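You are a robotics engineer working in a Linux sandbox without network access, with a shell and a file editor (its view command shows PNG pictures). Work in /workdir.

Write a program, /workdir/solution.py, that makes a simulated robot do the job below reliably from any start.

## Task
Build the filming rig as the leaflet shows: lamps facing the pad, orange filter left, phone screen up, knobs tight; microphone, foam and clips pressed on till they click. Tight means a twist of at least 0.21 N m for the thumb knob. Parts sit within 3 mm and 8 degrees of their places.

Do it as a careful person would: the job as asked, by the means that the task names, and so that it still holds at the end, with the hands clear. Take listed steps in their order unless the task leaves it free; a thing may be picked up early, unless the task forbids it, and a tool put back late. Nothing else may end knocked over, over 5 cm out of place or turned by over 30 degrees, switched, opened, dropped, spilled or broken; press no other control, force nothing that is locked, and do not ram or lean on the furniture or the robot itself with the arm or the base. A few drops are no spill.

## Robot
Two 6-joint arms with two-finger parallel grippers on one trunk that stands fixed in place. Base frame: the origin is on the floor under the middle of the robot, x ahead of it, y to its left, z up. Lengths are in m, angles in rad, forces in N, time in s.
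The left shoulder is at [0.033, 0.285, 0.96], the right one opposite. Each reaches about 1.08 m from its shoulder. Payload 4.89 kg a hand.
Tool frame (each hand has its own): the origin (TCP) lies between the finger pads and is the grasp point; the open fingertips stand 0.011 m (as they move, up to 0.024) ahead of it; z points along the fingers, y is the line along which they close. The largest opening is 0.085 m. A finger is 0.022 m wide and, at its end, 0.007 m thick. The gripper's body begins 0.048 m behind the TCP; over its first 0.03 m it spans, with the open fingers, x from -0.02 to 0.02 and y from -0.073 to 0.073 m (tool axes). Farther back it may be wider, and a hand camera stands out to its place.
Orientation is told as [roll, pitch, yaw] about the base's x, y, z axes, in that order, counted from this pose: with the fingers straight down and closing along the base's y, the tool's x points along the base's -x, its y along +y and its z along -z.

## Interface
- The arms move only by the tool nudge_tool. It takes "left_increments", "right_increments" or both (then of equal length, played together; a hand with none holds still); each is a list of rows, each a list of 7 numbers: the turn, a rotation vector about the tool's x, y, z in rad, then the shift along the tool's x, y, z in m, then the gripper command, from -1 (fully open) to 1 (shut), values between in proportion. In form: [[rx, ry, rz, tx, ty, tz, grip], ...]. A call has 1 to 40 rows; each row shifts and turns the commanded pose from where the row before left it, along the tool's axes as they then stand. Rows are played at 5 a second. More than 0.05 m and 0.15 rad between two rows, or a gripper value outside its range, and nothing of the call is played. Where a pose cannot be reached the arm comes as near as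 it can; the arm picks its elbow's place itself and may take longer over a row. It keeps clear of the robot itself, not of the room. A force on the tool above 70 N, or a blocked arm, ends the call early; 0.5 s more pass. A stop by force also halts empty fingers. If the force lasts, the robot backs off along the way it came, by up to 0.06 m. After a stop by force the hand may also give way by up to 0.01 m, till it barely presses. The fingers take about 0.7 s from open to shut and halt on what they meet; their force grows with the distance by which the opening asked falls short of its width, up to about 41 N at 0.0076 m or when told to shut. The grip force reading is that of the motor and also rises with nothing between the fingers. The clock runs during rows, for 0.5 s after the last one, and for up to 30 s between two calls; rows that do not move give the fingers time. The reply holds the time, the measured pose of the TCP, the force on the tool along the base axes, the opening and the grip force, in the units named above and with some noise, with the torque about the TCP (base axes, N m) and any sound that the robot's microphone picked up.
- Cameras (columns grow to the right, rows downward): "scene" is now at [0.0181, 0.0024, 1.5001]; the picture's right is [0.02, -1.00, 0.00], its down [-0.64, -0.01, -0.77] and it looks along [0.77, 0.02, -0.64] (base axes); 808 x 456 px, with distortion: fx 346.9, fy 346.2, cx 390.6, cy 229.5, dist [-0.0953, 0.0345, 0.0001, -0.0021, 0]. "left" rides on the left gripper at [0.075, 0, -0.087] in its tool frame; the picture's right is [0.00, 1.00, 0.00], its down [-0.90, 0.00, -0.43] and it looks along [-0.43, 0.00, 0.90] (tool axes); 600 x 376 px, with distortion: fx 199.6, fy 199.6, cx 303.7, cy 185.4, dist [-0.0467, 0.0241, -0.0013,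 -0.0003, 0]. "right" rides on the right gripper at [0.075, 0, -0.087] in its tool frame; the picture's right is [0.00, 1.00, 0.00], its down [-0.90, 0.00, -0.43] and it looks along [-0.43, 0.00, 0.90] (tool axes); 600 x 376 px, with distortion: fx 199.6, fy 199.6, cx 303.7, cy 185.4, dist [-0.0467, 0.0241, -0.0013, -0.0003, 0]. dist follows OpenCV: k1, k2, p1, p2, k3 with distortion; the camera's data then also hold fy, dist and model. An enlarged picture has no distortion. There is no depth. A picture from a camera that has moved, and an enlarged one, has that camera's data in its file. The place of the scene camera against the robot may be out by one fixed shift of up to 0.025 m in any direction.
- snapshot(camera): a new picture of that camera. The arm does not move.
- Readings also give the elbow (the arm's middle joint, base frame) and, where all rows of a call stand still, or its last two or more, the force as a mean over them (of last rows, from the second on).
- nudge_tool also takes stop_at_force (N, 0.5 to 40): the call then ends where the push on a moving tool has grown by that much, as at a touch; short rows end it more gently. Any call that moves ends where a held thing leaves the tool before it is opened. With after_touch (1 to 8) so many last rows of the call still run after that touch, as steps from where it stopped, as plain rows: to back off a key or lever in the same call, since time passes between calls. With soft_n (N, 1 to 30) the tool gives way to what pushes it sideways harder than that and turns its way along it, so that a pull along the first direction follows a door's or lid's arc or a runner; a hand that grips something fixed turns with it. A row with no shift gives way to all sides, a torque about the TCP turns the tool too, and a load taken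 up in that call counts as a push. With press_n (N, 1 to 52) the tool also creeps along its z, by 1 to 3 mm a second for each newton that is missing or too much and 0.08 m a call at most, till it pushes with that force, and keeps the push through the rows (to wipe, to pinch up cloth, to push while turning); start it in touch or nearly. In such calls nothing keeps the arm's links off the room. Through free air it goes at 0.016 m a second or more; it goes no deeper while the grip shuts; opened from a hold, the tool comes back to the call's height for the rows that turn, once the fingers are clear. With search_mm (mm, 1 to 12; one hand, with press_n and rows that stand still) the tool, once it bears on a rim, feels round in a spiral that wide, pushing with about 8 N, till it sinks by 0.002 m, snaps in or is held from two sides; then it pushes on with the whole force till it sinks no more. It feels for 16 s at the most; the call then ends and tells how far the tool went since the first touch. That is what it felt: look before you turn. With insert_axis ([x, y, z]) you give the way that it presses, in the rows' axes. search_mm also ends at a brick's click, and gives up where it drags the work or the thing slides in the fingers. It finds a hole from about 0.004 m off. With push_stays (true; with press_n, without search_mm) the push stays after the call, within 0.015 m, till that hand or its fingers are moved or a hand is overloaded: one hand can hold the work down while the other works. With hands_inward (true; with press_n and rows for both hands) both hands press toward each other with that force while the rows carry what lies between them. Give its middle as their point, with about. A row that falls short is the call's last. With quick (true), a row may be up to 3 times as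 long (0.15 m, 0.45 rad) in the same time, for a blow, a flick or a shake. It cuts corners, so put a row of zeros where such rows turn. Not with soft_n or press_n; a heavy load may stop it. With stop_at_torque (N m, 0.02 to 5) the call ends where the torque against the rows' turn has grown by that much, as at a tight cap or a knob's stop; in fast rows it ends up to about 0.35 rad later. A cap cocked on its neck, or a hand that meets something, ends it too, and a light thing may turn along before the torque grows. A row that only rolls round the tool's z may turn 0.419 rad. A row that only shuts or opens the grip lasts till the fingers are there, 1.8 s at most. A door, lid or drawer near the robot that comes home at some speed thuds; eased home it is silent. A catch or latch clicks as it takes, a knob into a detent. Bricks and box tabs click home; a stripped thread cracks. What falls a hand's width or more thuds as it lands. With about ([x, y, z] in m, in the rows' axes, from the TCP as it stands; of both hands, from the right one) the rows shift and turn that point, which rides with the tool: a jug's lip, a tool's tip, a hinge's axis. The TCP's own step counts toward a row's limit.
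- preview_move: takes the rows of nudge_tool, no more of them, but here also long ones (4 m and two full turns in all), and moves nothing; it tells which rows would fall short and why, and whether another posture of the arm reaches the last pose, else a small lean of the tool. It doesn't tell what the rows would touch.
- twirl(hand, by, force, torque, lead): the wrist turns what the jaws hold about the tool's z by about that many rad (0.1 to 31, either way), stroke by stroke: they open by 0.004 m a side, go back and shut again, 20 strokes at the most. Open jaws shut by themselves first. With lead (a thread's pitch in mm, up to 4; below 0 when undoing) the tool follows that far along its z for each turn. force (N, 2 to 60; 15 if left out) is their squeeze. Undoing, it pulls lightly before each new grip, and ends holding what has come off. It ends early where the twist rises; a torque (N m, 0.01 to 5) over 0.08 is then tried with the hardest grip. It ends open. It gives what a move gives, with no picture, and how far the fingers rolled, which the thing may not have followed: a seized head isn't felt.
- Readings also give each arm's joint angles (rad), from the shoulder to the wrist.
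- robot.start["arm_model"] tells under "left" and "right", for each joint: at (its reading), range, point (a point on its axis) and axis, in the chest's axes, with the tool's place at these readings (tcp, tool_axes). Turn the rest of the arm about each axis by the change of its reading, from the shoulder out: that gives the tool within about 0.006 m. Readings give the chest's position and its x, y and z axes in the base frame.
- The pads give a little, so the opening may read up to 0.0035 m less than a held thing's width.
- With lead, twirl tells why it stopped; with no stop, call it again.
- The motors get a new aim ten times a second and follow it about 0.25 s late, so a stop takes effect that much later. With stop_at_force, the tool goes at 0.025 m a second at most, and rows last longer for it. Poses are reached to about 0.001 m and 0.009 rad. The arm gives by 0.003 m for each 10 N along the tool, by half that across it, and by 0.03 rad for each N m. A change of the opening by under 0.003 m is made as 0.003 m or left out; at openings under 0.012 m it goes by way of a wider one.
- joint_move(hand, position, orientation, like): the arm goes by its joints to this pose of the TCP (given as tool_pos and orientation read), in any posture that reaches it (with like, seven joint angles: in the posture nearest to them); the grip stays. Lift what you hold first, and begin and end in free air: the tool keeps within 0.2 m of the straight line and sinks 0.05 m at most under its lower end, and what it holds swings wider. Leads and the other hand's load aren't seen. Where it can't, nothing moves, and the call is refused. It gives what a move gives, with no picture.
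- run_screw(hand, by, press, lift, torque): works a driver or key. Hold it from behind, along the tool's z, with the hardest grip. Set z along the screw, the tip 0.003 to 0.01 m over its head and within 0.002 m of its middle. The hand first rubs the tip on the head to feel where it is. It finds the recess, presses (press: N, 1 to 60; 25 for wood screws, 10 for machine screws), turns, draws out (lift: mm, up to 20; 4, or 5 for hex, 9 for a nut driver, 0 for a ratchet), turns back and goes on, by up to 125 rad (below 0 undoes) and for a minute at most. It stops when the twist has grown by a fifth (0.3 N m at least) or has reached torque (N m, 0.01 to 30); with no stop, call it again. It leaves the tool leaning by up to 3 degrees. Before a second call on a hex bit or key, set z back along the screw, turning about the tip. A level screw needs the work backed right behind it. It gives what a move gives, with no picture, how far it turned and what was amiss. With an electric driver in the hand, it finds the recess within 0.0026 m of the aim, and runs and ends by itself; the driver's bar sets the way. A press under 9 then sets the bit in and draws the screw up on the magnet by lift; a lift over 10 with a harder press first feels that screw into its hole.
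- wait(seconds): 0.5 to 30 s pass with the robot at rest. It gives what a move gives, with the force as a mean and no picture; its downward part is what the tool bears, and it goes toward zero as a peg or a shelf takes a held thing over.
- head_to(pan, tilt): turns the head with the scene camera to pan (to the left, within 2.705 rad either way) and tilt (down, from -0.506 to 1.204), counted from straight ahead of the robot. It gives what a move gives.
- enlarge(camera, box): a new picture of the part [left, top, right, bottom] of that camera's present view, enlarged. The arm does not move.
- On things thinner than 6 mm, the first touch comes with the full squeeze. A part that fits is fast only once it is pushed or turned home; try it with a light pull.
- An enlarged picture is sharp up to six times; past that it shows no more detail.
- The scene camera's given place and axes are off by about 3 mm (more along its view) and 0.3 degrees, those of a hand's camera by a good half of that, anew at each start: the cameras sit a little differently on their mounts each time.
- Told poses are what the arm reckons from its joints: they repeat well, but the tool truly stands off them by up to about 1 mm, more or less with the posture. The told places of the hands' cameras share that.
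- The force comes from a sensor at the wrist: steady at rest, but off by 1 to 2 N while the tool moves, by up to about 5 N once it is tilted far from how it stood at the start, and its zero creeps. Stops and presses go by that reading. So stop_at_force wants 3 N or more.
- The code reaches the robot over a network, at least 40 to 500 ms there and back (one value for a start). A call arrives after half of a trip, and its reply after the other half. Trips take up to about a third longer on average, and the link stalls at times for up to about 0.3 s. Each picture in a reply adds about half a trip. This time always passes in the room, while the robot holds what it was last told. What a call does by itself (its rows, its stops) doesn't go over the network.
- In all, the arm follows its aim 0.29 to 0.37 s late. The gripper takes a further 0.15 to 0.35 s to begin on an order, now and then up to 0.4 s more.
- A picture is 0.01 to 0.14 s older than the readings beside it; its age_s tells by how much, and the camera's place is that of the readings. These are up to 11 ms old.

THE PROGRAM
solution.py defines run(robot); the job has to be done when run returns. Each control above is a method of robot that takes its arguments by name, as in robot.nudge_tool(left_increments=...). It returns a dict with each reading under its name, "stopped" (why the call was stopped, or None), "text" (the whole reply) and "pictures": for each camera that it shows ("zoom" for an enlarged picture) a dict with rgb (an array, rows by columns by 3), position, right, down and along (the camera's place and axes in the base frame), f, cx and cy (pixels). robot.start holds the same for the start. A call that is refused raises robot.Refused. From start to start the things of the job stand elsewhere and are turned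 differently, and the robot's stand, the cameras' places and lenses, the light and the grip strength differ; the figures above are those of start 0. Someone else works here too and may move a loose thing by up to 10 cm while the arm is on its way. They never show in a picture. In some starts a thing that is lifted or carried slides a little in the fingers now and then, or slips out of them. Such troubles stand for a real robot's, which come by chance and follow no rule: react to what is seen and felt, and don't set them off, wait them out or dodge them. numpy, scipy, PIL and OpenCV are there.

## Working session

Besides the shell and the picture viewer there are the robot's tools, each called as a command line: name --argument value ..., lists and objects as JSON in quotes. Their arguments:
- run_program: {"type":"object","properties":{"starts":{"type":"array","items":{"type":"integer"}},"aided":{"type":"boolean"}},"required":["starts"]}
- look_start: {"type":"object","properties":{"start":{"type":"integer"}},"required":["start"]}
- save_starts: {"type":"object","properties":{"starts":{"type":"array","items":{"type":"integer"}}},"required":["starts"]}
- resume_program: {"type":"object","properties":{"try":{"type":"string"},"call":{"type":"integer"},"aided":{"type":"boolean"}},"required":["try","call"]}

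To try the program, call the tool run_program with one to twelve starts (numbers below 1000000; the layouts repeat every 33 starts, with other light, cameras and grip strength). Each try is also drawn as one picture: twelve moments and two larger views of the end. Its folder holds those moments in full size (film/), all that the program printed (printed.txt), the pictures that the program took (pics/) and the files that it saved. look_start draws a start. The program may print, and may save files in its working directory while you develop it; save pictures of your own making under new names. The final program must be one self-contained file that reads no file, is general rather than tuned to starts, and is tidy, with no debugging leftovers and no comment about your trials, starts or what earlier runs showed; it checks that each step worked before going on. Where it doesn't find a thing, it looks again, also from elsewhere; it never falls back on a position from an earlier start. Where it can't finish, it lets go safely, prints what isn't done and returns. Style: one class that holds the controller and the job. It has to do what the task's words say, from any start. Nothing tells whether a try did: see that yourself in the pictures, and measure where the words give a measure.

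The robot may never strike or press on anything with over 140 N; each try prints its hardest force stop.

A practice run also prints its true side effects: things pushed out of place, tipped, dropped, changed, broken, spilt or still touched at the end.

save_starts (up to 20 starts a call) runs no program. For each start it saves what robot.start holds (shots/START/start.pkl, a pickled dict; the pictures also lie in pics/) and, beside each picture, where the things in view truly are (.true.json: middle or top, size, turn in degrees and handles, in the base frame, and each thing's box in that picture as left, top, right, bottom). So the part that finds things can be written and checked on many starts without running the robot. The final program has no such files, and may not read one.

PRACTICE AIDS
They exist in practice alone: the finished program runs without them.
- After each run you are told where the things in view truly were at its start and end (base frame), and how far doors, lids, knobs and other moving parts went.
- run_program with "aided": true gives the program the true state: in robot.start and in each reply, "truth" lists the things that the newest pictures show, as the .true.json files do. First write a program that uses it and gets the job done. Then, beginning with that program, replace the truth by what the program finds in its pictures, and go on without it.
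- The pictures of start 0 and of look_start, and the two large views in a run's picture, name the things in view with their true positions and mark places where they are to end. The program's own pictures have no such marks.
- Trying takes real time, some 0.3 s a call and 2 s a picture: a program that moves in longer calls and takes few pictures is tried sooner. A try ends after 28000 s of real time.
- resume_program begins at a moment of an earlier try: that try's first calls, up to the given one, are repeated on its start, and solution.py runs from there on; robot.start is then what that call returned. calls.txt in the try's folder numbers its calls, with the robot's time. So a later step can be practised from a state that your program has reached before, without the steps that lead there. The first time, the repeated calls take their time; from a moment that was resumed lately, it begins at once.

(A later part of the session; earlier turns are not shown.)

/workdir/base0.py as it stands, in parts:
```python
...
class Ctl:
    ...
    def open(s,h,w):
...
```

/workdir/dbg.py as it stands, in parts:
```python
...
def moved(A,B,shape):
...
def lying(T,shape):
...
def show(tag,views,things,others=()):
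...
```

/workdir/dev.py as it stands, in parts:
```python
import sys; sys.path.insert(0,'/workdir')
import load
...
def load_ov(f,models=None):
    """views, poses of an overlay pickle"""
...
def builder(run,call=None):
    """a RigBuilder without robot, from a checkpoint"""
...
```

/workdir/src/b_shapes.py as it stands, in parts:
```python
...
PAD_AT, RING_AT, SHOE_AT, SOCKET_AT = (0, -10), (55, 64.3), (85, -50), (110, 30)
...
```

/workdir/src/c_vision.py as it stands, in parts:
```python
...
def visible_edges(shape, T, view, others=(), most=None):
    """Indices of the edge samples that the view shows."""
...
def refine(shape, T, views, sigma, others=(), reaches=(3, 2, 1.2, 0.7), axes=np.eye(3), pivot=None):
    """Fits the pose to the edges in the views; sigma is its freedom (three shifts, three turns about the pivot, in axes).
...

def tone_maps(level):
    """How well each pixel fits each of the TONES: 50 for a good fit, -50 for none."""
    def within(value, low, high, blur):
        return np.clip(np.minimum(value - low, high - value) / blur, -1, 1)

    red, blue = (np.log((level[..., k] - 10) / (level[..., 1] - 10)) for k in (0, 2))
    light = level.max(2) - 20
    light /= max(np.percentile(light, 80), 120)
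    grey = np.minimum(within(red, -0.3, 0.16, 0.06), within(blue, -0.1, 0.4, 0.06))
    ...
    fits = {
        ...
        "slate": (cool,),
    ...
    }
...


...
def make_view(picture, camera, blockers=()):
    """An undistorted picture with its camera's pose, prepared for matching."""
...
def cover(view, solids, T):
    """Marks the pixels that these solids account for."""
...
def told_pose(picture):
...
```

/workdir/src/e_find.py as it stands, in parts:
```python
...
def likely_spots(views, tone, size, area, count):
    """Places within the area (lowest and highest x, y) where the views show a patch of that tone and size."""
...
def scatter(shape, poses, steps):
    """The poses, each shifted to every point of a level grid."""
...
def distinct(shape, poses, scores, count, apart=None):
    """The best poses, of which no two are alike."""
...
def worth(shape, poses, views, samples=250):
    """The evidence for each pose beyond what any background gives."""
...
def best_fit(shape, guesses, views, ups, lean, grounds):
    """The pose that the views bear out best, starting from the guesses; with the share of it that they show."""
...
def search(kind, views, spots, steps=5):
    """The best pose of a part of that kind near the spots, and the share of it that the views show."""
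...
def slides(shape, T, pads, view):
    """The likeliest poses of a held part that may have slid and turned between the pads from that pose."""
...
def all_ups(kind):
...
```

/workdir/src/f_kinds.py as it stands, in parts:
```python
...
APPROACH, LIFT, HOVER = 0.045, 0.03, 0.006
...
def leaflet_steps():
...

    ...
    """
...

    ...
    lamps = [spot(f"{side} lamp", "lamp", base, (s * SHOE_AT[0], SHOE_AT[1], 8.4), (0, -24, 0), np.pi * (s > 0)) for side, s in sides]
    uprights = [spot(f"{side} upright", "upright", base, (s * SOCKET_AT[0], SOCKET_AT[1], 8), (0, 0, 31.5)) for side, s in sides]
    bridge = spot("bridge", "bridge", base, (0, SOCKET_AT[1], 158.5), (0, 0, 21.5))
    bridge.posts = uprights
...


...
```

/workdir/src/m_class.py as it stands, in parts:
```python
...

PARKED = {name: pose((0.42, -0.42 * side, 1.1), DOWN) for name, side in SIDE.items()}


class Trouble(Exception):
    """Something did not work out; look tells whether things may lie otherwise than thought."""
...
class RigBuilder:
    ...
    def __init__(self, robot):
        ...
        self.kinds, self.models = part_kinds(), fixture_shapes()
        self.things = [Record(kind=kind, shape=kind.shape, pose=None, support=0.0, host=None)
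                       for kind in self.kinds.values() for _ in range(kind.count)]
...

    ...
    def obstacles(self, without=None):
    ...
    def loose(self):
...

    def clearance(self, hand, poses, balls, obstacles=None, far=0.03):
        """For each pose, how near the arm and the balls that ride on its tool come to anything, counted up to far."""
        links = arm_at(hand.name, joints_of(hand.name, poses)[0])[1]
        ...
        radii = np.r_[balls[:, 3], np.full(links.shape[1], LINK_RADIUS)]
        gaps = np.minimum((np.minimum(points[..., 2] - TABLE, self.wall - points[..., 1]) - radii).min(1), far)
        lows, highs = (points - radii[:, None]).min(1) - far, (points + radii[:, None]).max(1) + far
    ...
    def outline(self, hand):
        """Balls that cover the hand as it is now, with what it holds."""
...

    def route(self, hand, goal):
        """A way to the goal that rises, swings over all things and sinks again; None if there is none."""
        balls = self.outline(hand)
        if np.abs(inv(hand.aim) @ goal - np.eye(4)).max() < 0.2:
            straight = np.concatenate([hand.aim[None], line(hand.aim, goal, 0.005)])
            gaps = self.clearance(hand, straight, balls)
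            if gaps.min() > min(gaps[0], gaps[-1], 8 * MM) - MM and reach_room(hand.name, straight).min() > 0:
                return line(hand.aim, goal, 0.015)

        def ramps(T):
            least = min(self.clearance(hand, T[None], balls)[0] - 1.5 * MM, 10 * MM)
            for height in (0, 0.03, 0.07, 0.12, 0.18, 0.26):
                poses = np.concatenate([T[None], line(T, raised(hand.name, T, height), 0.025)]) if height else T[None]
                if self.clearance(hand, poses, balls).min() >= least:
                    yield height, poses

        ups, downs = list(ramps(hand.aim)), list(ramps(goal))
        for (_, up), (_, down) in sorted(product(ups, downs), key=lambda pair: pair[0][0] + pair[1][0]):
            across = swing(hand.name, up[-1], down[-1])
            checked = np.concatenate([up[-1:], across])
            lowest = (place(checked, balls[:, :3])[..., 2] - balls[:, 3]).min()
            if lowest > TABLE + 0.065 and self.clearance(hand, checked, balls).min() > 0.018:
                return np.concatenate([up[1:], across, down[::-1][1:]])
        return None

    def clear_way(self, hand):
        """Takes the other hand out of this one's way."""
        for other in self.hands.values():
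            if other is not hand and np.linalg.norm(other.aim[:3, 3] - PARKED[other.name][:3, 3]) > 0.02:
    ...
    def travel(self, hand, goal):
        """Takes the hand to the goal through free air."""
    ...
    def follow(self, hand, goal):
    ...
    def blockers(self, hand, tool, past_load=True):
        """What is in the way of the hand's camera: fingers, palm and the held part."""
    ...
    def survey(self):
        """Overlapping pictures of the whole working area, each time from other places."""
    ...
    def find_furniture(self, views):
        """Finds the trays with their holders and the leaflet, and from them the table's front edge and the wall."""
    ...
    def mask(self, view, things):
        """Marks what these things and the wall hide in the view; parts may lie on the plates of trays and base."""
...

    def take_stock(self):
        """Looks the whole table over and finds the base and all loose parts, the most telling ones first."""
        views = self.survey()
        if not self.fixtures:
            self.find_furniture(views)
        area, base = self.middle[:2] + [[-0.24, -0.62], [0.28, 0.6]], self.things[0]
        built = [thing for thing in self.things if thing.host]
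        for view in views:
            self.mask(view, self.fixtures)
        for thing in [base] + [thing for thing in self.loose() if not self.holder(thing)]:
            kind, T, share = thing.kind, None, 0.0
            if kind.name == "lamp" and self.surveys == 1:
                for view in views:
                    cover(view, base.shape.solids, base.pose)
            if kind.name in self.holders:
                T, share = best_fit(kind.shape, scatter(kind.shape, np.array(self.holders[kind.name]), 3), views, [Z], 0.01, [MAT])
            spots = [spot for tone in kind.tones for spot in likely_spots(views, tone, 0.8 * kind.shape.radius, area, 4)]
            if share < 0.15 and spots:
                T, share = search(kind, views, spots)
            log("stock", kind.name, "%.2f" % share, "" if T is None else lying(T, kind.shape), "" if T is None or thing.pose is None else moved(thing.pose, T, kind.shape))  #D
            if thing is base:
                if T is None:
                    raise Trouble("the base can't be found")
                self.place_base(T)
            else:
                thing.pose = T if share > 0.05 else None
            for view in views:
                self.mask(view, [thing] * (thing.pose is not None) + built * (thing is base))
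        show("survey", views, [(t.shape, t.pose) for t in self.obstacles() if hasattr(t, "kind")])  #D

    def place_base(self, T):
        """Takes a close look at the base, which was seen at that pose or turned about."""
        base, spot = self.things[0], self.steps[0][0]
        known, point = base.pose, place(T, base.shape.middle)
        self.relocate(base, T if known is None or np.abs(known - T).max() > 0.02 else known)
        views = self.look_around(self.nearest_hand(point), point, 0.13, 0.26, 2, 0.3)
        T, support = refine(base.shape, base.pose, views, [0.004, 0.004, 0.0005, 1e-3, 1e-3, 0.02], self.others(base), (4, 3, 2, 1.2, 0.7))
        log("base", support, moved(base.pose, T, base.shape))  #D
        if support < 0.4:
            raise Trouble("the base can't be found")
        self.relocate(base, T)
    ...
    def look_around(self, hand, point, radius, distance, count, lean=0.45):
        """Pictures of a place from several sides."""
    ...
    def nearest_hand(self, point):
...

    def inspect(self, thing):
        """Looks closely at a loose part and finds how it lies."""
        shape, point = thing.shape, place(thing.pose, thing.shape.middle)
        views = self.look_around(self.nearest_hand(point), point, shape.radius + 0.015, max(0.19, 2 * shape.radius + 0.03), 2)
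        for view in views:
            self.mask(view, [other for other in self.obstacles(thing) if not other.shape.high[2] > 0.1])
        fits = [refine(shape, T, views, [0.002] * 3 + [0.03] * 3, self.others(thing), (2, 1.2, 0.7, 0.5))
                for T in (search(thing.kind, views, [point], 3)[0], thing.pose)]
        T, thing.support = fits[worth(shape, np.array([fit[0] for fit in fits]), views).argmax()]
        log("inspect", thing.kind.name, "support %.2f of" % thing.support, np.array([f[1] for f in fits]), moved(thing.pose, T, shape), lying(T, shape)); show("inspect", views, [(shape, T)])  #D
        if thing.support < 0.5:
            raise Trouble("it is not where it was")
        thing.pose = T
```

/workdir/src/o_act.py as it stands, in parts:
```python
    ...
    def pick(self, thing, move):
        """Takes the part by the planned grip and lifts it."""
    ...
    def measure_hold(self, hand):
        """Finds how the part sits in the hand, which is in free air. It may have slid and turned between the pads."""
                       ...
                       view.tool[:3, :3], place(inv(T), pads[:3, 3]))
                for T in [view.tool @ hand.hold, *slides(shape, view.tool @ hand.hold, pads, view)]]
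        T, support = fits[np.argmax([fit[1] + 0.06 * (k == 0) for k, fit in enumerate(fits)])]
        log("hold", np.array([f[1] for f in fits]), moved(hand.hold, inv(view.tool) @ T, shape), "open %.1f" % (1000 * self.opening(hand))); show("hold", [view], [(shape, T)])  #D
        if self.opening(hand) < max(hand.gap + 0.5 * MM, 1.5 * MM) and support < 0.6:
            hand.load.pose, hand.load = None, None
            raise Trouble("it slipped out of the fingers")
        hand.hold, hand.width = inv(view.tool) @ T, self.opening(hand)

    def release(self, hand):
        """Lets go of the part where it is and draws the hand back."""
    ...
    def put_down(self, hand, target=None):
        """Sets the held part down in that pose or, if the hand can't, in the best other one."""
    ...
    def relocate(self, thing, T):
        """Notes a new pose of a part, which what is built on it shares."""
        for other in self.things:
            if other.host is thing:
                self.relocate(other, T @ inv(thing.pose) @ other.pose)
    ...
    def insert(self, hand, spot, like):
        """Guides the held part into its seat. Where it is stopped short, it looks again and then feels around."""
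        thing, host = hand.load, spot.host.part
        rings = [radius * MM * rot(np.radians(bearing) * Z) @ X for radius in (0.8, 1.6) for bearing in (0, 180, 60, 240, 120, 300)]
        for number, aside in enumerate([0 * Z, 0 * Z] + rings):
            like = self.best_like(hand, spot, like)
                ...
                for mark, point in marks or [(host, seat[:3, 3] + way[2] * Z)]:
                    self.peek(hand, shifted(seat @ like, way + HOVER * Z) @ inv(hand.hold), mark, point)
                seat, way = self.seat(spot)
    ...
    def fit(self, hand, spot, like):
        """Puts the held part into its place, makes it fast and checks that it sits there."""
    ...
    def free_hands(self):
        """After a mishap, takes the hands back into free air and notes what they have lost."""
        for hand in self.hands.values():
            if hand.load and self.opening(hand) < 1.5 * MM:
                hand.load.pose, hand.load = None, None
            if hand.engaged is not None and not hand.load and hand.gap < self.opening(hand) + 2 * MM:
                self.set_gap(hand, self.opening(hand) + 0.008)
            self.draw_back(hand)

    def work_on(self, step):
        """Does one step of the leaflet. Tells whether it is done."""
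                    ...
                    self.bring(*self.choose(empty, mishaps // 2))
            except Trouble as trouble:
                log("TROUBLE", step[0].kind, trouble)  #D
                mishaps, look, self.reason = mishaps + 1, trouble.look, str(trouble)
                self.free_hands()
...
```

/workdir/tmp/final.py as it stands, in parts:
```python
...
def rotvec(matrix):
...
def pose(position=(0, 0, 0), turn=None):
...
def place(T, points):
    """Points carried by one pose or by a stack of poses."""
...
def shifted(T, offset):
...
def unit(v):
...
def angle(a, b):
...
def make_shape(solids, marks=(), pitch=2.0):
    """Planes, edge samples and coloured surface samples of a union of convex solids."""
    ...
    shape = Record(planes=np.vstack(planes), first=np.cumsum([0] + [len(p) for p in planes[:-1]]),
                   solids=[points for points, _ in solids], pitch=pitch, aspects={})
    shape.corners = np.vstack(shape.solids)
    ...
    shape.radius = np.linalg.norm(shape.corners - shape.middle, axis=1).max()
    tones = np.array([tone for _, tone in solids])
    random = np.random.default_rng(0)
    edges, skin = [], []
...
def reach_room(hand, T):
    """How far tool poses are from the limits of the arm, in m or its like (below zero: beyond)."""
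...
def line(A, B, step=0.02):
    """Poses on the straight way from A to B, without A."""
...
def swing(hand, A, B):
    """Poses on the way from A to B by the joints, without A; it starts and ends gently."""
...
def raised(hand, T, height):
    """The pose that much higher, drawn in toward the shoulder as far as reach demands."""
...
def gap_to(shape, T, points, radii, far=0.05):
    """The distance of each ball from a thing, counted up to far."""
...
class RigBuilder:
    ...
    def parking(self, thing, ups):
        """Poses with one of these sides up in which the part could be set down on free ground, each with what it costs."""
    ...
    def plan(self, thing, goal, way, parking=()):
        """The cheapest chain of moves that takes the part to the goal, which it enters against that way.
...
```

```bash
cd /workdir; cp -r src src_bak_019; python - <<'EOF'
def sub(p,*pairs):
    s=open(p).read()
    for a,b in zip(pairs[::2],pairs[1::2]):
        assert s.count(a)==1,(p,s.count(a),a)
        s=s.replace(a,b)
    open(p,'w').write(s)
import inspect
open('/workdir/ed.py','w').write('''def sub(p,*pairs):
    p='/workdir/'+p; s=open(p).read()
    for a,b in zip(pairs[::2],pairs[1::2]):
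        assert s.count(a)==1,(p,s.count(a),a)
        s=s.replace(a,b)
    open(p,'w').write(s)
def fn(p,name,text):
    """replaces the function or method of that name"""
    import re
    p='/workdir/'+p; s=open(p).read()
    m=re.search(r'(?m)^( *)def '+name+r'\\(',s); ind=m[1]
    e=re.search(r'\\n\\n+(?= {0,%d}\\S)'%len(ind),s[m.end():])
    while e and s[m.end()+e.end():].startswith(ind+' '): e=None
    end=m.end()+e.start() if e else len(s.rstrip('\\n'))
    open(p,'w').write(s[:m.start()]+text.strip('\\n')+s[end:])
''')
EOF
python - <<'EOF'
import sys; sys.path.insert(0,'/workdir')
from ed import *
sub('src/b_shapes.py','''solids=[points for points, _ in solids], pitch=pitch, aspects={})''','''solids=[points for points, _ in solids], tones=[tone for _, tone in solids], pitch=pitch, aspects={})''',
'''    tones = np.array([tone for _, tone in solids])
''','''    tones = np.array(shape.tones)
''')
sub('src/f_kinds.py','''(s * SOCKET_AT[0], SOCKET_AT[1], 8), (0, 0, 31.5))''','''(s * SOCKET_AT[0], SOCKET_AT[1], 9.8), (0, 0, 29.7))''',
'''(0, SOCKET_AT[1], 158.5), (0, 0, 21.5))''','''(0, SOCKET_AT[1], 160), (0, 0, 21.5))''')
sub('src/c_vision.py','''def tone_maps(level):''','''def insight(shape, T, view, others, pivot):
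    """How firmly the edges near the pivot that a view would show pin the pose down (shifts, then turns about the pivot)."""
    index = visible_edges(shape, T, view, others)
    points = place(T, shape.edge[index])
    rays = points - view.pose[:3, 3]
    normals = unit(np.cross(rays, shape.tangent[index] @ T[:3, :3].T))
    noise = np.linalg.norm(rays, axis=1) / 80 * np.hypot(1, np.linalg.norm(points - pivot, axis=1) / 0.04)
    J = np.c_[normals, np.cross(points - pivot, normals)] * (shape.weight[index] / noise)[:, None]
    return J.T @ J


def tone_maps(level):''')
fn('src/e_find.py','slides','''
def wander(shape, T, views, frame, spread):
    """The likeliest poses of a part that may have shifted and turned from that pose, by about that spread in the frame's axes."""
    random, best = np.random.default_rng(2), T[None]
    for scales, tries, count in (([0.25, 1], 400 * np.count_nonzero(spread), 12), ([0.25], 120, 6), ([0.08], 120, 3)):
        moves = random.normal(size=(tries * len(best), 6)) * spread * random.choice(scales, (tries * len(best), 6))
        motions = np.tile(np.eye(4), (len(moves), 1, 1))
        motions[:, :3, :3], motions[:, :3, 3] = rot(moves[:, 3:]), moves[:, :3]
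        trial = np.concatenate([best, frame @ motions @ inv(frame) @ np.repeat(best, tries, 0)])
        best = distinct(shape, trial, worth(shape, trial, views, 120), count, 3 * MM)
    return best
''')
M='src/m_class.py'
sub(M,'''support=0.0, host=None)''','''support=0.0, host=None, hint=None)''',
'''    def clearance(self, hand, poses, balls, obstacles=None, far=0.03):
        """For each pose, how near the arm and the balls that ride on its tool come to anything, counted up to far."""''',
'''    def clearance(self, hand, poses, balls, obstacles=None, far=0.03, passing=False):
        """For each pose, how near the arm and the balls that ride on its tool come to anything, counted up to far.

        In passing the arm may use some of the berth that is given to the wall.
        """''',
'''self.wall - points[..., 1]) - radii)''','''self.wall + 0.03 * passing - points[..., 1]) - radii)''')
fn(M,'route','''
    def route(self, hand, goal):
        """A way to the goal that rises, swings over all things and sinks again; None if there is none."""
        balls = self.outline(hand)

        def room(poses):
            return self.clearance(hand, poses, balls, passing=True)

        def ramps(T):
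            least = min(room(T[None])[0] - 1.5 * MM, 10 * MM)
            for height in (0, 0.03, 0.07, 0.12, 0.18, 0.26):
                poses = np.concatenate([T[None], line(T, raised(hand.name, T, height), 0.025)]) if height else T[None]
                if room(poses).min() >= least:
                    yield height, poses

        if np.abs(inv(hand.aim) @ goal - np.eye(4)).max() < 0.2:
            straight = np.concatenate([hand.aim[None], line(hand.aim, goal, 0.005)])
            gaps = room(straight)
            if gaps.min() > min(gaps[0], gaps[-1], 8 * MM) - MM and reach_room(hand.name, straight).min() > 0:
                return line(hand.aim, goal, 0.015)
        pairs = sorted(product(ramps(hand.aim), ramps(goal)), key=lambda pair: pair[0][0] + pair[1][0])
        for stops, ((_, up), (_, down)) in product(([], [OVERHEAD[hand.name]]), pairs):
            stops = [up[-1], *stops, down[-1]]
            across = np.concatenate([up[-1:]] + [swing(hand.name, A, B) for A, B in zip(stops, stops[1:])])
            if (place(across, balls[:, :3])[..., 2] - balls[:, 3]).min() > TABLE + 0.065 and room(across).min() > 0.018:
                return np.concatenate([up[1:], across[1:], down[::-1][1:]])
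        return None
''')
sub(M,'''for name, side in SIDE.items()}

''','''for name, side in SIDE.items()}
OVERHEAD = {name: pose((0.65, -0.2 * side, 1.15), DOWN) for name, side in SIDE.items()}

''')
fn(M,'shoot','''
    def window(self, hand, tool, point, radius):
        """The middle and half the size of the part of the camera's picture that shows the surroundings of a point."""
        lens = hand.lens
        seen = place(inv(tool @ hand.mount), point)
        ray = seen[:2] / seen[2]
        middle = lens["f"] * ray * (1 + lens["dist"][0] * (ray @ ray) + lens["dist"][1] * (ray @ ray) ** 2)
        size = np.array(lens["rgb"].shape[1::-1])
        half = size / 2 * np.clip(2 * lens["f"] * radius / seen[2] / size[1], 0.167, 1)
        return np.clip(middle + [lens["cx"], lens["cy"]], half, size - half), half

    def imagine(self, hand, tool, point, radius):
        """The view, without its picture, that shoot would give from that pose of the tool."""
        lens, (middle, half) = hand.lens, self.window(hand, tool, point, radius)
        zoom = len(lens["rgb"]) / 2 / half[1]
        return Record(rgb=lens["rgb"], pose=tool @ hand.mount, f=zoom * lens["f"], blockers=self.blockers(hand, tool),
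                      centre=zoom * ([lens["cx"], lens["cy"]] - middle + half))

    def shoot(self, hand, point, radius, past_load=True):
        """An enlarged picture of the surroundings of a point, from where the hand is."""
        middle, half = self.window(hand, hand.aim, point, radius)
        picture = self.robot.enlarge(camera=hand.name, box=np.r_[middle - half, middle + half].tolist())["pictures"]["zoom"]
        tool = told_pose(picture) @ inv(hand.told_mount)
        view = make_view(picture, tool @ hand.mount, self.blockers(hand, tool, past_load))
        view.tool = tool
        return view
''')
fn(M,'take_stock','''
    def take_stock(self):
        """Looks the whole table over and finds the base and all loose parts, the most telling ones first."""
        views = self.survey()
        if not self.fixtures:
            self.find_furniture(views)
        for view in views:
            self.mask(view, self.fixtures)
        area, found = self.middle[:2] + [[-0.24, -0.62], [0.28, 0.6]], []
        self.find_base(views, area)
        for view in views:
            self.mask(view, [self.base] + [thing for thing in self.things if thing.host])
        for thing in [thing for thing in self.loose() if not self.holder(thing)]:
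            if thing.kind.name == "lamp" and self.surveys == 1:
                for view in views:
                    cover(view, self.base.shape.solids, self.base.pose)
            T = self.find(thing, views, area, found)
            log("stock", thing.kind.name, "" if T is None else lying(T, thing.shape), "" if T is None or thing.pose is None else moved(thing.pose, T, thing.shape))  #D
            thing.pose = T
            if T is not None:
                found.append(place(T, thing.shape.middle))
                for view in views:
                    self.mask(view, [thing])
        show("survey", views, [(t.shape, t.pose) for t in self.obstacles() if hasattr(t, "kind")])  #D

    def find(self, thing, views, area, taken):
        """The pose of a loose part that is not at one of the points taken by others; None if the views don't show it."""
        kind, shape = thing.kind, thing.shape

        def free(T):
            return all(np.linalg.norm(place(T, shape.middle) - point) > 0.012 for point in taken)

        if self.aloft(thing) and refine(shape, thing.pose, views, [0.002] * 3 + [0.03] * 3, self.others(thing))[1] > 0.5:
            return thing.pose
        fits = []
        for holder in filter(free, self.holders.get(kind.name, []) if thing.hint is None else []):
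            T, share = best_fit(shape, scatter(shape, holder[None], 3), views, [Z], 0.01, [MAT])
            fits.append((share + 0.1, T))
        spots = [spot for tone in kind.tones for spot in likely_spots(views, tone, 0.8 * shape.radius, area, 4)]
        if thing.hint is not None:
            spots += [thing.hint + shape.radius * 0.6 * np.array([x, y, 0]) for x, y in product((-1, 0, 1), repeat=2)]
        if spots and not any(share > 0.25 for share, _ in fits):
            fits.append(search(kind, views, spots)[::-1])
        log("  shares", np.array([fit[0] for fit in fits]))  #D
        return max((fit for fit in fits if fit[0] > 0.05 and free(fit[1])), key=lambda fit: fit[0], default=(0, None))[1]

    def aloft(self, thing):
        """Whether a loose part was last seen on top of something."""
        return thing.pose is not None and place(thing.pose, thing.shape.corners)[:, 2].min() > MAT + 0.016
''')
fn(M,'place_base','''
    def find_base(self, views, area):
        """Finds the base, with what is built on it, and takes a close look at it."""
        base, spot = self.things[0], self.steps[0][0]
        rig, T = Record(**vars(base.kind)), base.pose
        if self.base is None:
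            T = search(rig, views, likely_spots(views, "slate", 0.13, area, 4) or [self.middle])[0]
        else:
            rig.shape = make_shape([(place(inv(T) @ thing.pose, points), tone) for thing in self.things if thing.host or thing is base
                                    for points, tone in zip(thing.shape.solids, thing.shape.tones)], pitch=4)
            fits = [refine(rig.shape, guess, views, [0.004, 0.004, 0.0005, 1e-3, 1e-3, 0.02])
                    for guess in (T, search(rig, views, [place(T, rig.shape.middle)])[0])]
            log("rig", np.array([fit[1] for fit in fits]), moved(T, fits[1][0], base.shape))  #D
            T = fits[fits[1][1] > fits[0][1] + 0.1][0]
        self.relocate(base, T)
        point = place(T, base.shape.middle)
        views = self.look_around(self.nearest_hand(point), point, 0.13, 0.2 + 1.5 * rig.shape.high[2], 2, 0.3)
        T, support = refine(rig.shape, T, views, [0.004, 0.004, 0.0005, 1e-3, 1e-3, 0.02], (), (4, 3, 2, 1.2, 0.7))
        log("base", support, moved(base.pose, T, base.shape), lying(T, base.shape)); show("base", views, [(rig.shape, T)])  #D
        if support < 0.5:
            raise Trouble("the base can't be found")
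        self.relocate(base, T)
        self.base, spot.part, spot.fast = base, base, True
''')
fn(M,'inspect','''
    def inspect(self, thing):
        """Looks closely at a loose part and finds how it lies."""
        shape, point = thing.shape, place(thing.pose, thing.shape.middle)
        views = self.look_around(self.nearest_hand(point), point, shape.radius + 0.015, max(0.19, 2 * shape.radius + 0.03), 2)
        if self.aloft(thing):
            guesses = wander(shape, thing.pose, views, pose(point), [0.008] * 3 + [0.3] * 3)
        else:
            for view in views:
                self.mask(view, [other for other in self.obstacles(thing) if not other.shape.high[2] > 0.1])
            guesses = search(thing.kind, views, [point], 3)[:1]
        fits = [refine(shape, T, views, [0.002] * 3 + [0.03] * 3, self.others(thing), (2, 1.2, 0.7, 0.5)) for T in (*guesses, thing.pose)]
        T, thing.support = fits[np.argmax(worth(shape, np.array([T for T, _ in fits]), views) * [1 + support for _, support in fits])]
        log("inspect", thing.kind.name, "support %.2f of" % thing.support, np.array([f[1] for f in fits]), moved(thing.pose, T, shape), lying(T, shape)); show("inspect", views, [(shape, T)])  #D
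        if thing.support < 0.5:
            raise Trouble("it is not where it was")
        thing.pose = T
''')
A='src/o_act.py'
sub(A,'''*slides(shape, view.tool @ hand.hold, pads, view)]]
        T, support = fits[np.argmax([fit[1] + 0.06 * (k == 0) for k, fit in enumerate(fits)])]''',
'''*wander(shape, view.tool @ hand.hold, [view], pads, [0.01, 0, 0.01, 0, 0.5, 0])]]
        T, support = fits[0] if fits[0][1] > 0.75 else fits[np.argmax([fit[1] + 0.12 * (k == 0) for k, fit in enumerate(fits)])]''',
'''            hand.load.pose, hand.load = None, None
            raise Trouble("it slipped out of the fingers")''','''            self.lose(hand)
            raise Trouble("it slipped out of the fingers")''',
'''    def release(self, hand):''','''    def lose(self, hand):
        """Notes that the part is gone from the hand and has to be looked for around here."""
        hand.load.pose, hand.load.hint, hand.load = None, hand.aim[:3, 3].copy(), None

    def release(self, hand):''',
'''                hand.load.pose, hand.load = None, None
            if hand.engaged''','''                self.lose(hand)
            if hand.engaged''',
'''        for other in self.things:
            if other.host is thing:''','''        for other in self.things:
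            if other.host is thing:''',
'''                    self.peek(hand, shifted(seat @ like, way + HOVER * Z) @ inv(hand.hold), mark, point)''',
'''                    self.peek(hand, shifted(seat @ like, way + HOVER * Z) @ inv(hand.hold), mark, point, radius)''',
'''        thing, host = hand.load, spot.host.part
        rings''','''        thing, host = hand.load, spot.host.part
        radius = 0.05 if spot.posts else max(0.05, thing.shape.high[:2].max() + 0.02)
        rings''',
'''rings = [radius * MM * rot(np.radians(bearing) * Z) @ X for radius in (0.8, 1.6)''','''rings = [size * MM * rot(np.radians(bearing) * Z) @ X for size in (0.8, 1.6)''',
)
fn(A,'peek','''
    def peek(self, hand, tool, host, point, radius):
        """Measures the host around that point, looking past the held part from two sides with the tool turned as given."""
        around = (point - place(tool @ hand.hold, hand.load.shape.middle)) * [1, 1, 0]
        offsets = np.array(list(product(*[np.arange(-3, 4) * 0.018] * 2, (0.012, 0.03, 0.055))))
        poses = shifted(np.tile(tool, (len(offsets), 1, 1)), around + offsets)
        poses = poses[reach_room(hand.name, poses) > 0.002]
        poses = poses[self.clearance(hand, poses, self.outline(hand)) > 7 * MM]
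        others, sigma = self.others(host), np.array([0.002, 0.002, 0.001, 0.006, 0.006, 0.01])
        if len(poses) > 1:
            insights = np.array([insight(host.shape, host.pose, self.imagine(hand, T, point, radius), others, point) for T in poses])
            spreads = np.linalg.inv(insights[:, None] + insights + np.diag(sigma ** -2.0))[..., [0, 1, 2], [0, 1, 2]] @ [1, 1, 0.3]
            away = np.linalg.norm(poses[:, :3, 3] - tool[:3, 3] - around, axis=1)
            costs = np.log(spreads) + 3 * (away[:, None] + away) + 9 * np.eye(len(poses))
            views = []
            for T in poses[list(np.unravel_index(costs.argmin(), costs.shape))]:
                self.travel(hand, T)
                views.append(self.shoot(hand, point, radius))
            log("  peek spread %.2f" % (1000 * np.sqrt(spreads.flat[costs.argmin()])))  #D
        else:
            views = self.look_around(hand, point, radius + 0.02, 0.22, 2, 0.3)
        T, support = refine(host.shape, host.pose, views, sigma, others, (3, 2, 1.2, 0.7, 0.5), pivot=place(inv(host.pose), point))
        log("host", host.kind.name, len(views), "support %.2f" % support, "d", 1000 * (place(T @ inv(host.pose), point) - point), "r", np.degrees(rotvec(T[:3, :3] @ host.pose[:3, :3].T)), "lean", np.degrees(T[:2, 2])); show("host", views, [(host.shape, T)], others)  #D
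        if support < 0.45:
            raise Trouble("the rig is not where it was")
        self.relocate(host, T)
''')
fn(A,'bring','''
    def set_aside(self, thing):
        """Moves a loose part that is in the way to free ground."""
        self.inspect(thing)
        up = max(all_ups(thing.kind), key=lambda way: thing.pose[2, :3] @ way)
        options = [option for option in self.parking(thing, [up]) if np.linalg.norm((option[0] - thing.pose)[:3, 3]) > 0.06]
        for target, _ in sorted(options, key=lambda option: option[1])[:40]:
            move = self.plan(thing, target, LIFT * Z)[1]
            if move:
                self.pick(thing, move)
                return self.put_down(move.hand, move.target)
        raise Trouble("another part is in the way")

    def neighbours(self, thing, T, within):
        """The other loose parts that come that near to a part at that pose, the nearest first."""
        points = place(T, np.vstack([thing.shape.edge, thing.shape.skin]))
        gaps = [(gap_to(other.shape, other.pose, points, 0.0).min(), other) for other in self.obstacles(thing) if other in self.loose()]
        return [other for gap, other in sorted(gaps, key=lambda pair: pair[0]) if gap < within]

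    def bring(self, thing, spot):
        """Takes a part to its place, by way of regrips where it needs them."""
        if self.holder(thing):
            self.measure_hold(self.holder(thing))
            return self.fit(self.holder(thing), spot, np.eye(4))
        for other in self.neighbours(thing, self.seat(spot)[0], 4 * MM):
            self.set_aside(other)
        for _ in range(5):
            self.inspect(thing)
            seat, way = self.seat(spot)
            cost, move = self.plan(thing, seat, way)
            if cost > 2:
                cost, move = self.plan(thing, seat, way, self.parking(thing, thing.kind.stands))
            if move is None:
                crowd = self.neighbours(thing, thing.pose, 0.04) + self.neighbours(thing, seat, 0.04)
                if not crowd:
                    raise Trouble("no grip serves")
                self.set_aside(crowd[0])
                continue
            log("PLAN", spot.name, "%.2f" % cost, move.hand.name, move.count, "tilt", np.degrees([angle((T @ move.grip)[:3, 2], -Z) for T in (thing.pose, move.target)]), "w", 1000 * move.width)  #D
            self.pick(thing, move)
            if move.last:
                return self.fit(move.hand, spot, inv(seat) @ move.target)
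            self.put_down(move.hand, move.target)
        raise Trouble("it can't be stood up")
''')
sub(A,'''for other in self.obstacles(thing) if other in self.loose()]''','''for other in self.loose()
                if other is not thing and other.pose is not None and not self.holder(other)]''',
'''            except Trouble as trouble:
                log("TROUBLE", step[0].kind, trouble)  #D
                mishaps, look, self.reason = mishaps + 1, trouble.look, str(trouble)''',
'''            except (Trouble, self.robot.Refused) as trouble:
                log("TROUBLE", step[0].kind, trouble)  #D
                mishaps, look, self.reason = mishaps + 1, getattr(trouble, "look", True), str(trouble)''',
'''        for hand in self.hands.values():
            if hand.load:
                self.put_down(hand)
            self.clear_way(hand)
''','''        for hand in self.hands.values():
            try:
                if hand.load:
                    self.put_down(hand)
                self.follow(hand, PARKED[hand.name])
            except (Trouble, self.robot.Refused) as trouble:
                print(f"The {hand.name} hand stays where it is, as {trouble}.")
''')
EOF
python -c "import load" && git diff --stat 2>/dev/null; grep -n "def \|^class" src/m_class.py | wc -l
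cat > tmp/a.py <<'EOF'
import sys; sys.path.insert(0,'/workdir')
from dev import *
b=builder('019_start7'); h=b.hands['left']; print(len(b.route(h,PARKED['left'])))
b=builder('019_start15',770); base=b.base; T=base.pose
t=time.process_time()
sh=make_shape([(place(inv(T) @ thing.pose, points), tone) for thing in b.things if thing.host or thing is base for points, tone in zip(thing.shape.solids, thing.shape.tones)], pitch=4)
print(time.process_time()-t,len(sh.edge),len(sh.planes))
V,_=load_ov(glob.glob('runs/019_start15/ov/0941_survey.pkl')[0],b.models)
rig=Record(**vars(base.kind)); rig.shape=sh
for d in (0,.05,.1):
    t=time.process_time(); G,s=search(rig,V,[place(T,sh.middle)+d*np.array([.7,.7,0])]); print(d,s,moved(T,G,base.shape),time.process_time()-t)
t=time.process_time();print(refine(sh,T,V,[0.004, 0.004, 0.0005, 1e-3, 1e-3, 0.02])[1],time.process_time()-t)
import resource; print(resource.getrusage(0).ru_maxrss/1e3)
EOF
OMP_NUM_THREADS=1 python tmp/a.py
```

```text
35Traceback (most recent call last):
  File "<stdin>", line 3, in <module>
  File "/workdir/ed.py", line 4, in sub
    assert s.count(a)==1,(p,s.count(a),a)
           ^^^^^^^^^^^^^
AssertionError: ('/workdir/src/b_shapes.py', 0, 'solids=[points for points, _ in solids], pitch=pitch, aspects={})')
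Traceback (most recent call last):
  File "/workdir/tmp/a.py", line 3, in <module>
    b=builder('019_start7'); h=b.hands['left']; print(len(b.route(h,PARKED['left'])))
                                                      ~~~^^^^^^^^^^^^^^^^^^^^^^^^^^^
TypeError: object of type 'NoneType' has no len()
```

```bash
cd /workdir; grep -n "aspects" src/*.py; diff -r src src_bak_019 && echo same; cat ed.py
```

```text
src/a_geom.py:151:                   solids=[points for points, _ in solids], pitch=pitch, aspects={})
src/e_find.py:10:    if sight not in shape.aspects:
src/e_find.py:21:        shape.aspects[sight] = drawn
src/e_find.py:22:    return shape.aspects[sight]
same
def sub(p,*pairs):
    p='/workdir/'+p; s=open(p).read()
    for a,b in zip(pairs[::2],pairs[1::2]):
        assert s.count(a)==1,(p,s.count(a),a)
        s=s.replace(a,b)
    open(p,'w').write(s)
def fn(p,name,text):
    """replaces the function or method of that name"""
    import re
    p='/workdir/'+p; s=open(p).read()
    m=re.search(r'(?m)^( *)def '+name+r'\(',s); ind=m[1]
    e=re.search(r'\n\n+(?= {0,%d}\S)'%len(ind),s[m.end():])
    while e and s[m.end()+e.end():].startswith(ind+' '): e=None
    end=m.end()+e.start() if e else len(s.rstrip('\n'))
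    open(p,'w').write(s[:m.start()]+text.strip('\n')+s[end:])
```

```bash
ls -t /tmp/bash_jobs.*/ | head -5; d=$(ls -td /tmp/bash_jobs.*/* | sed -n 3p); ls -la $d; grep -rl "def insight" /tmp/bash_jobs.* /tmp/*.sh 2>/dev/null | head
```

```text
f1358c56cd07
total 140
drwxr-xr-x 13 agent agent 4096 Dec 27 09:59 .
drwxr-xr-x 22 root  root  4096 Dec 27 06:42 ..
drwxr-xr-x  2 agent agent 4096 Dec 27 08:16 __pycache__
-rw-r--r--  1 agent agent 3852 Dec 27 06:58 base0.py
-rw-r--r--  1 agent agent  436 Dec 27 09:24 build.py
-rw-r--r--  1 agent agent 2144 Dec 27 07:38 caltest.py
drwxr-xr-x  2 agent agent 4096 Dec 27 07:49 data
-rw-r--r--  1 agent agent 4532 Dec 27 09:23 dbg.py
-rw-r--r--  1 agent agent 3682 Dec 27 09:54 dev.py
-rw-r--r--  1 agent agent  142 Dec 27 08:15 devsolution.py
-rw-r--r--  1 agent agent  624 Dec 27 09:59 ed.py
-rw-r--r--  1 agent agent 2305 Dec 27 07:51 findtest.py
-rwxr-xr-x  1 agent agent  280 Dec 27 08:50 lg.sh
-rw-r--r--  1 agent agent  300 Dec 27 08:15 load.py
drwxr-xr-x  2 agent agent 4096 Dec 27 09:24 logs
-rw-r--r--  1 agent agent 6599 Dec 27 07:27 measure.py
-rw-r--r--  1 agent agent  851 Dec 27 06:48 mont.py
-rw-r--r--  1 agent agent 2307 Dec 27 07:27 padfit.py
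drwxr-xr-x  2 agent agent 4096 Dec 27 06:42 pics
-rw-r--r--  1 agent agent 1460 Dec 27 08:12 plantest.py
drwxr-xr-x 41 agent agent 4096 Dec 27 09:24 runs
drwxr-xr-x 35 agent agent 4096 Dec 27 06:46 shots
-rw-r--r--  1 agent agent  974 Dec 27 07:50 showfit.py
-rw-r--r--  1 agent agent  142 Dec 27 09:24 solution.py
drwxr-xr-x  2 agent agent 4096 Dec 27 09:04 src
drwxr-xr-x  2 agent agent 4096 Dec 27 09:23 src_bak_017
drwxr-xr-x  2 agent agent 4096 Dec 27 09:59 src_bak_019
drwxr-xr-x  3 agent agent 4096 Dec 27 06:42 start0
drwxr-xr-x  3 agent agent 4096 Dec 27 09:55 tmp
-rw-r--r--  1 agent agent 1622 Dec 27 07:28 tones.py
-rw-r--r--  1 agent agent 3026 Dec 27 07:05 tri.py
-rw-r--r--  1 agent agent  227 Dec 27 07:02 util.py
```

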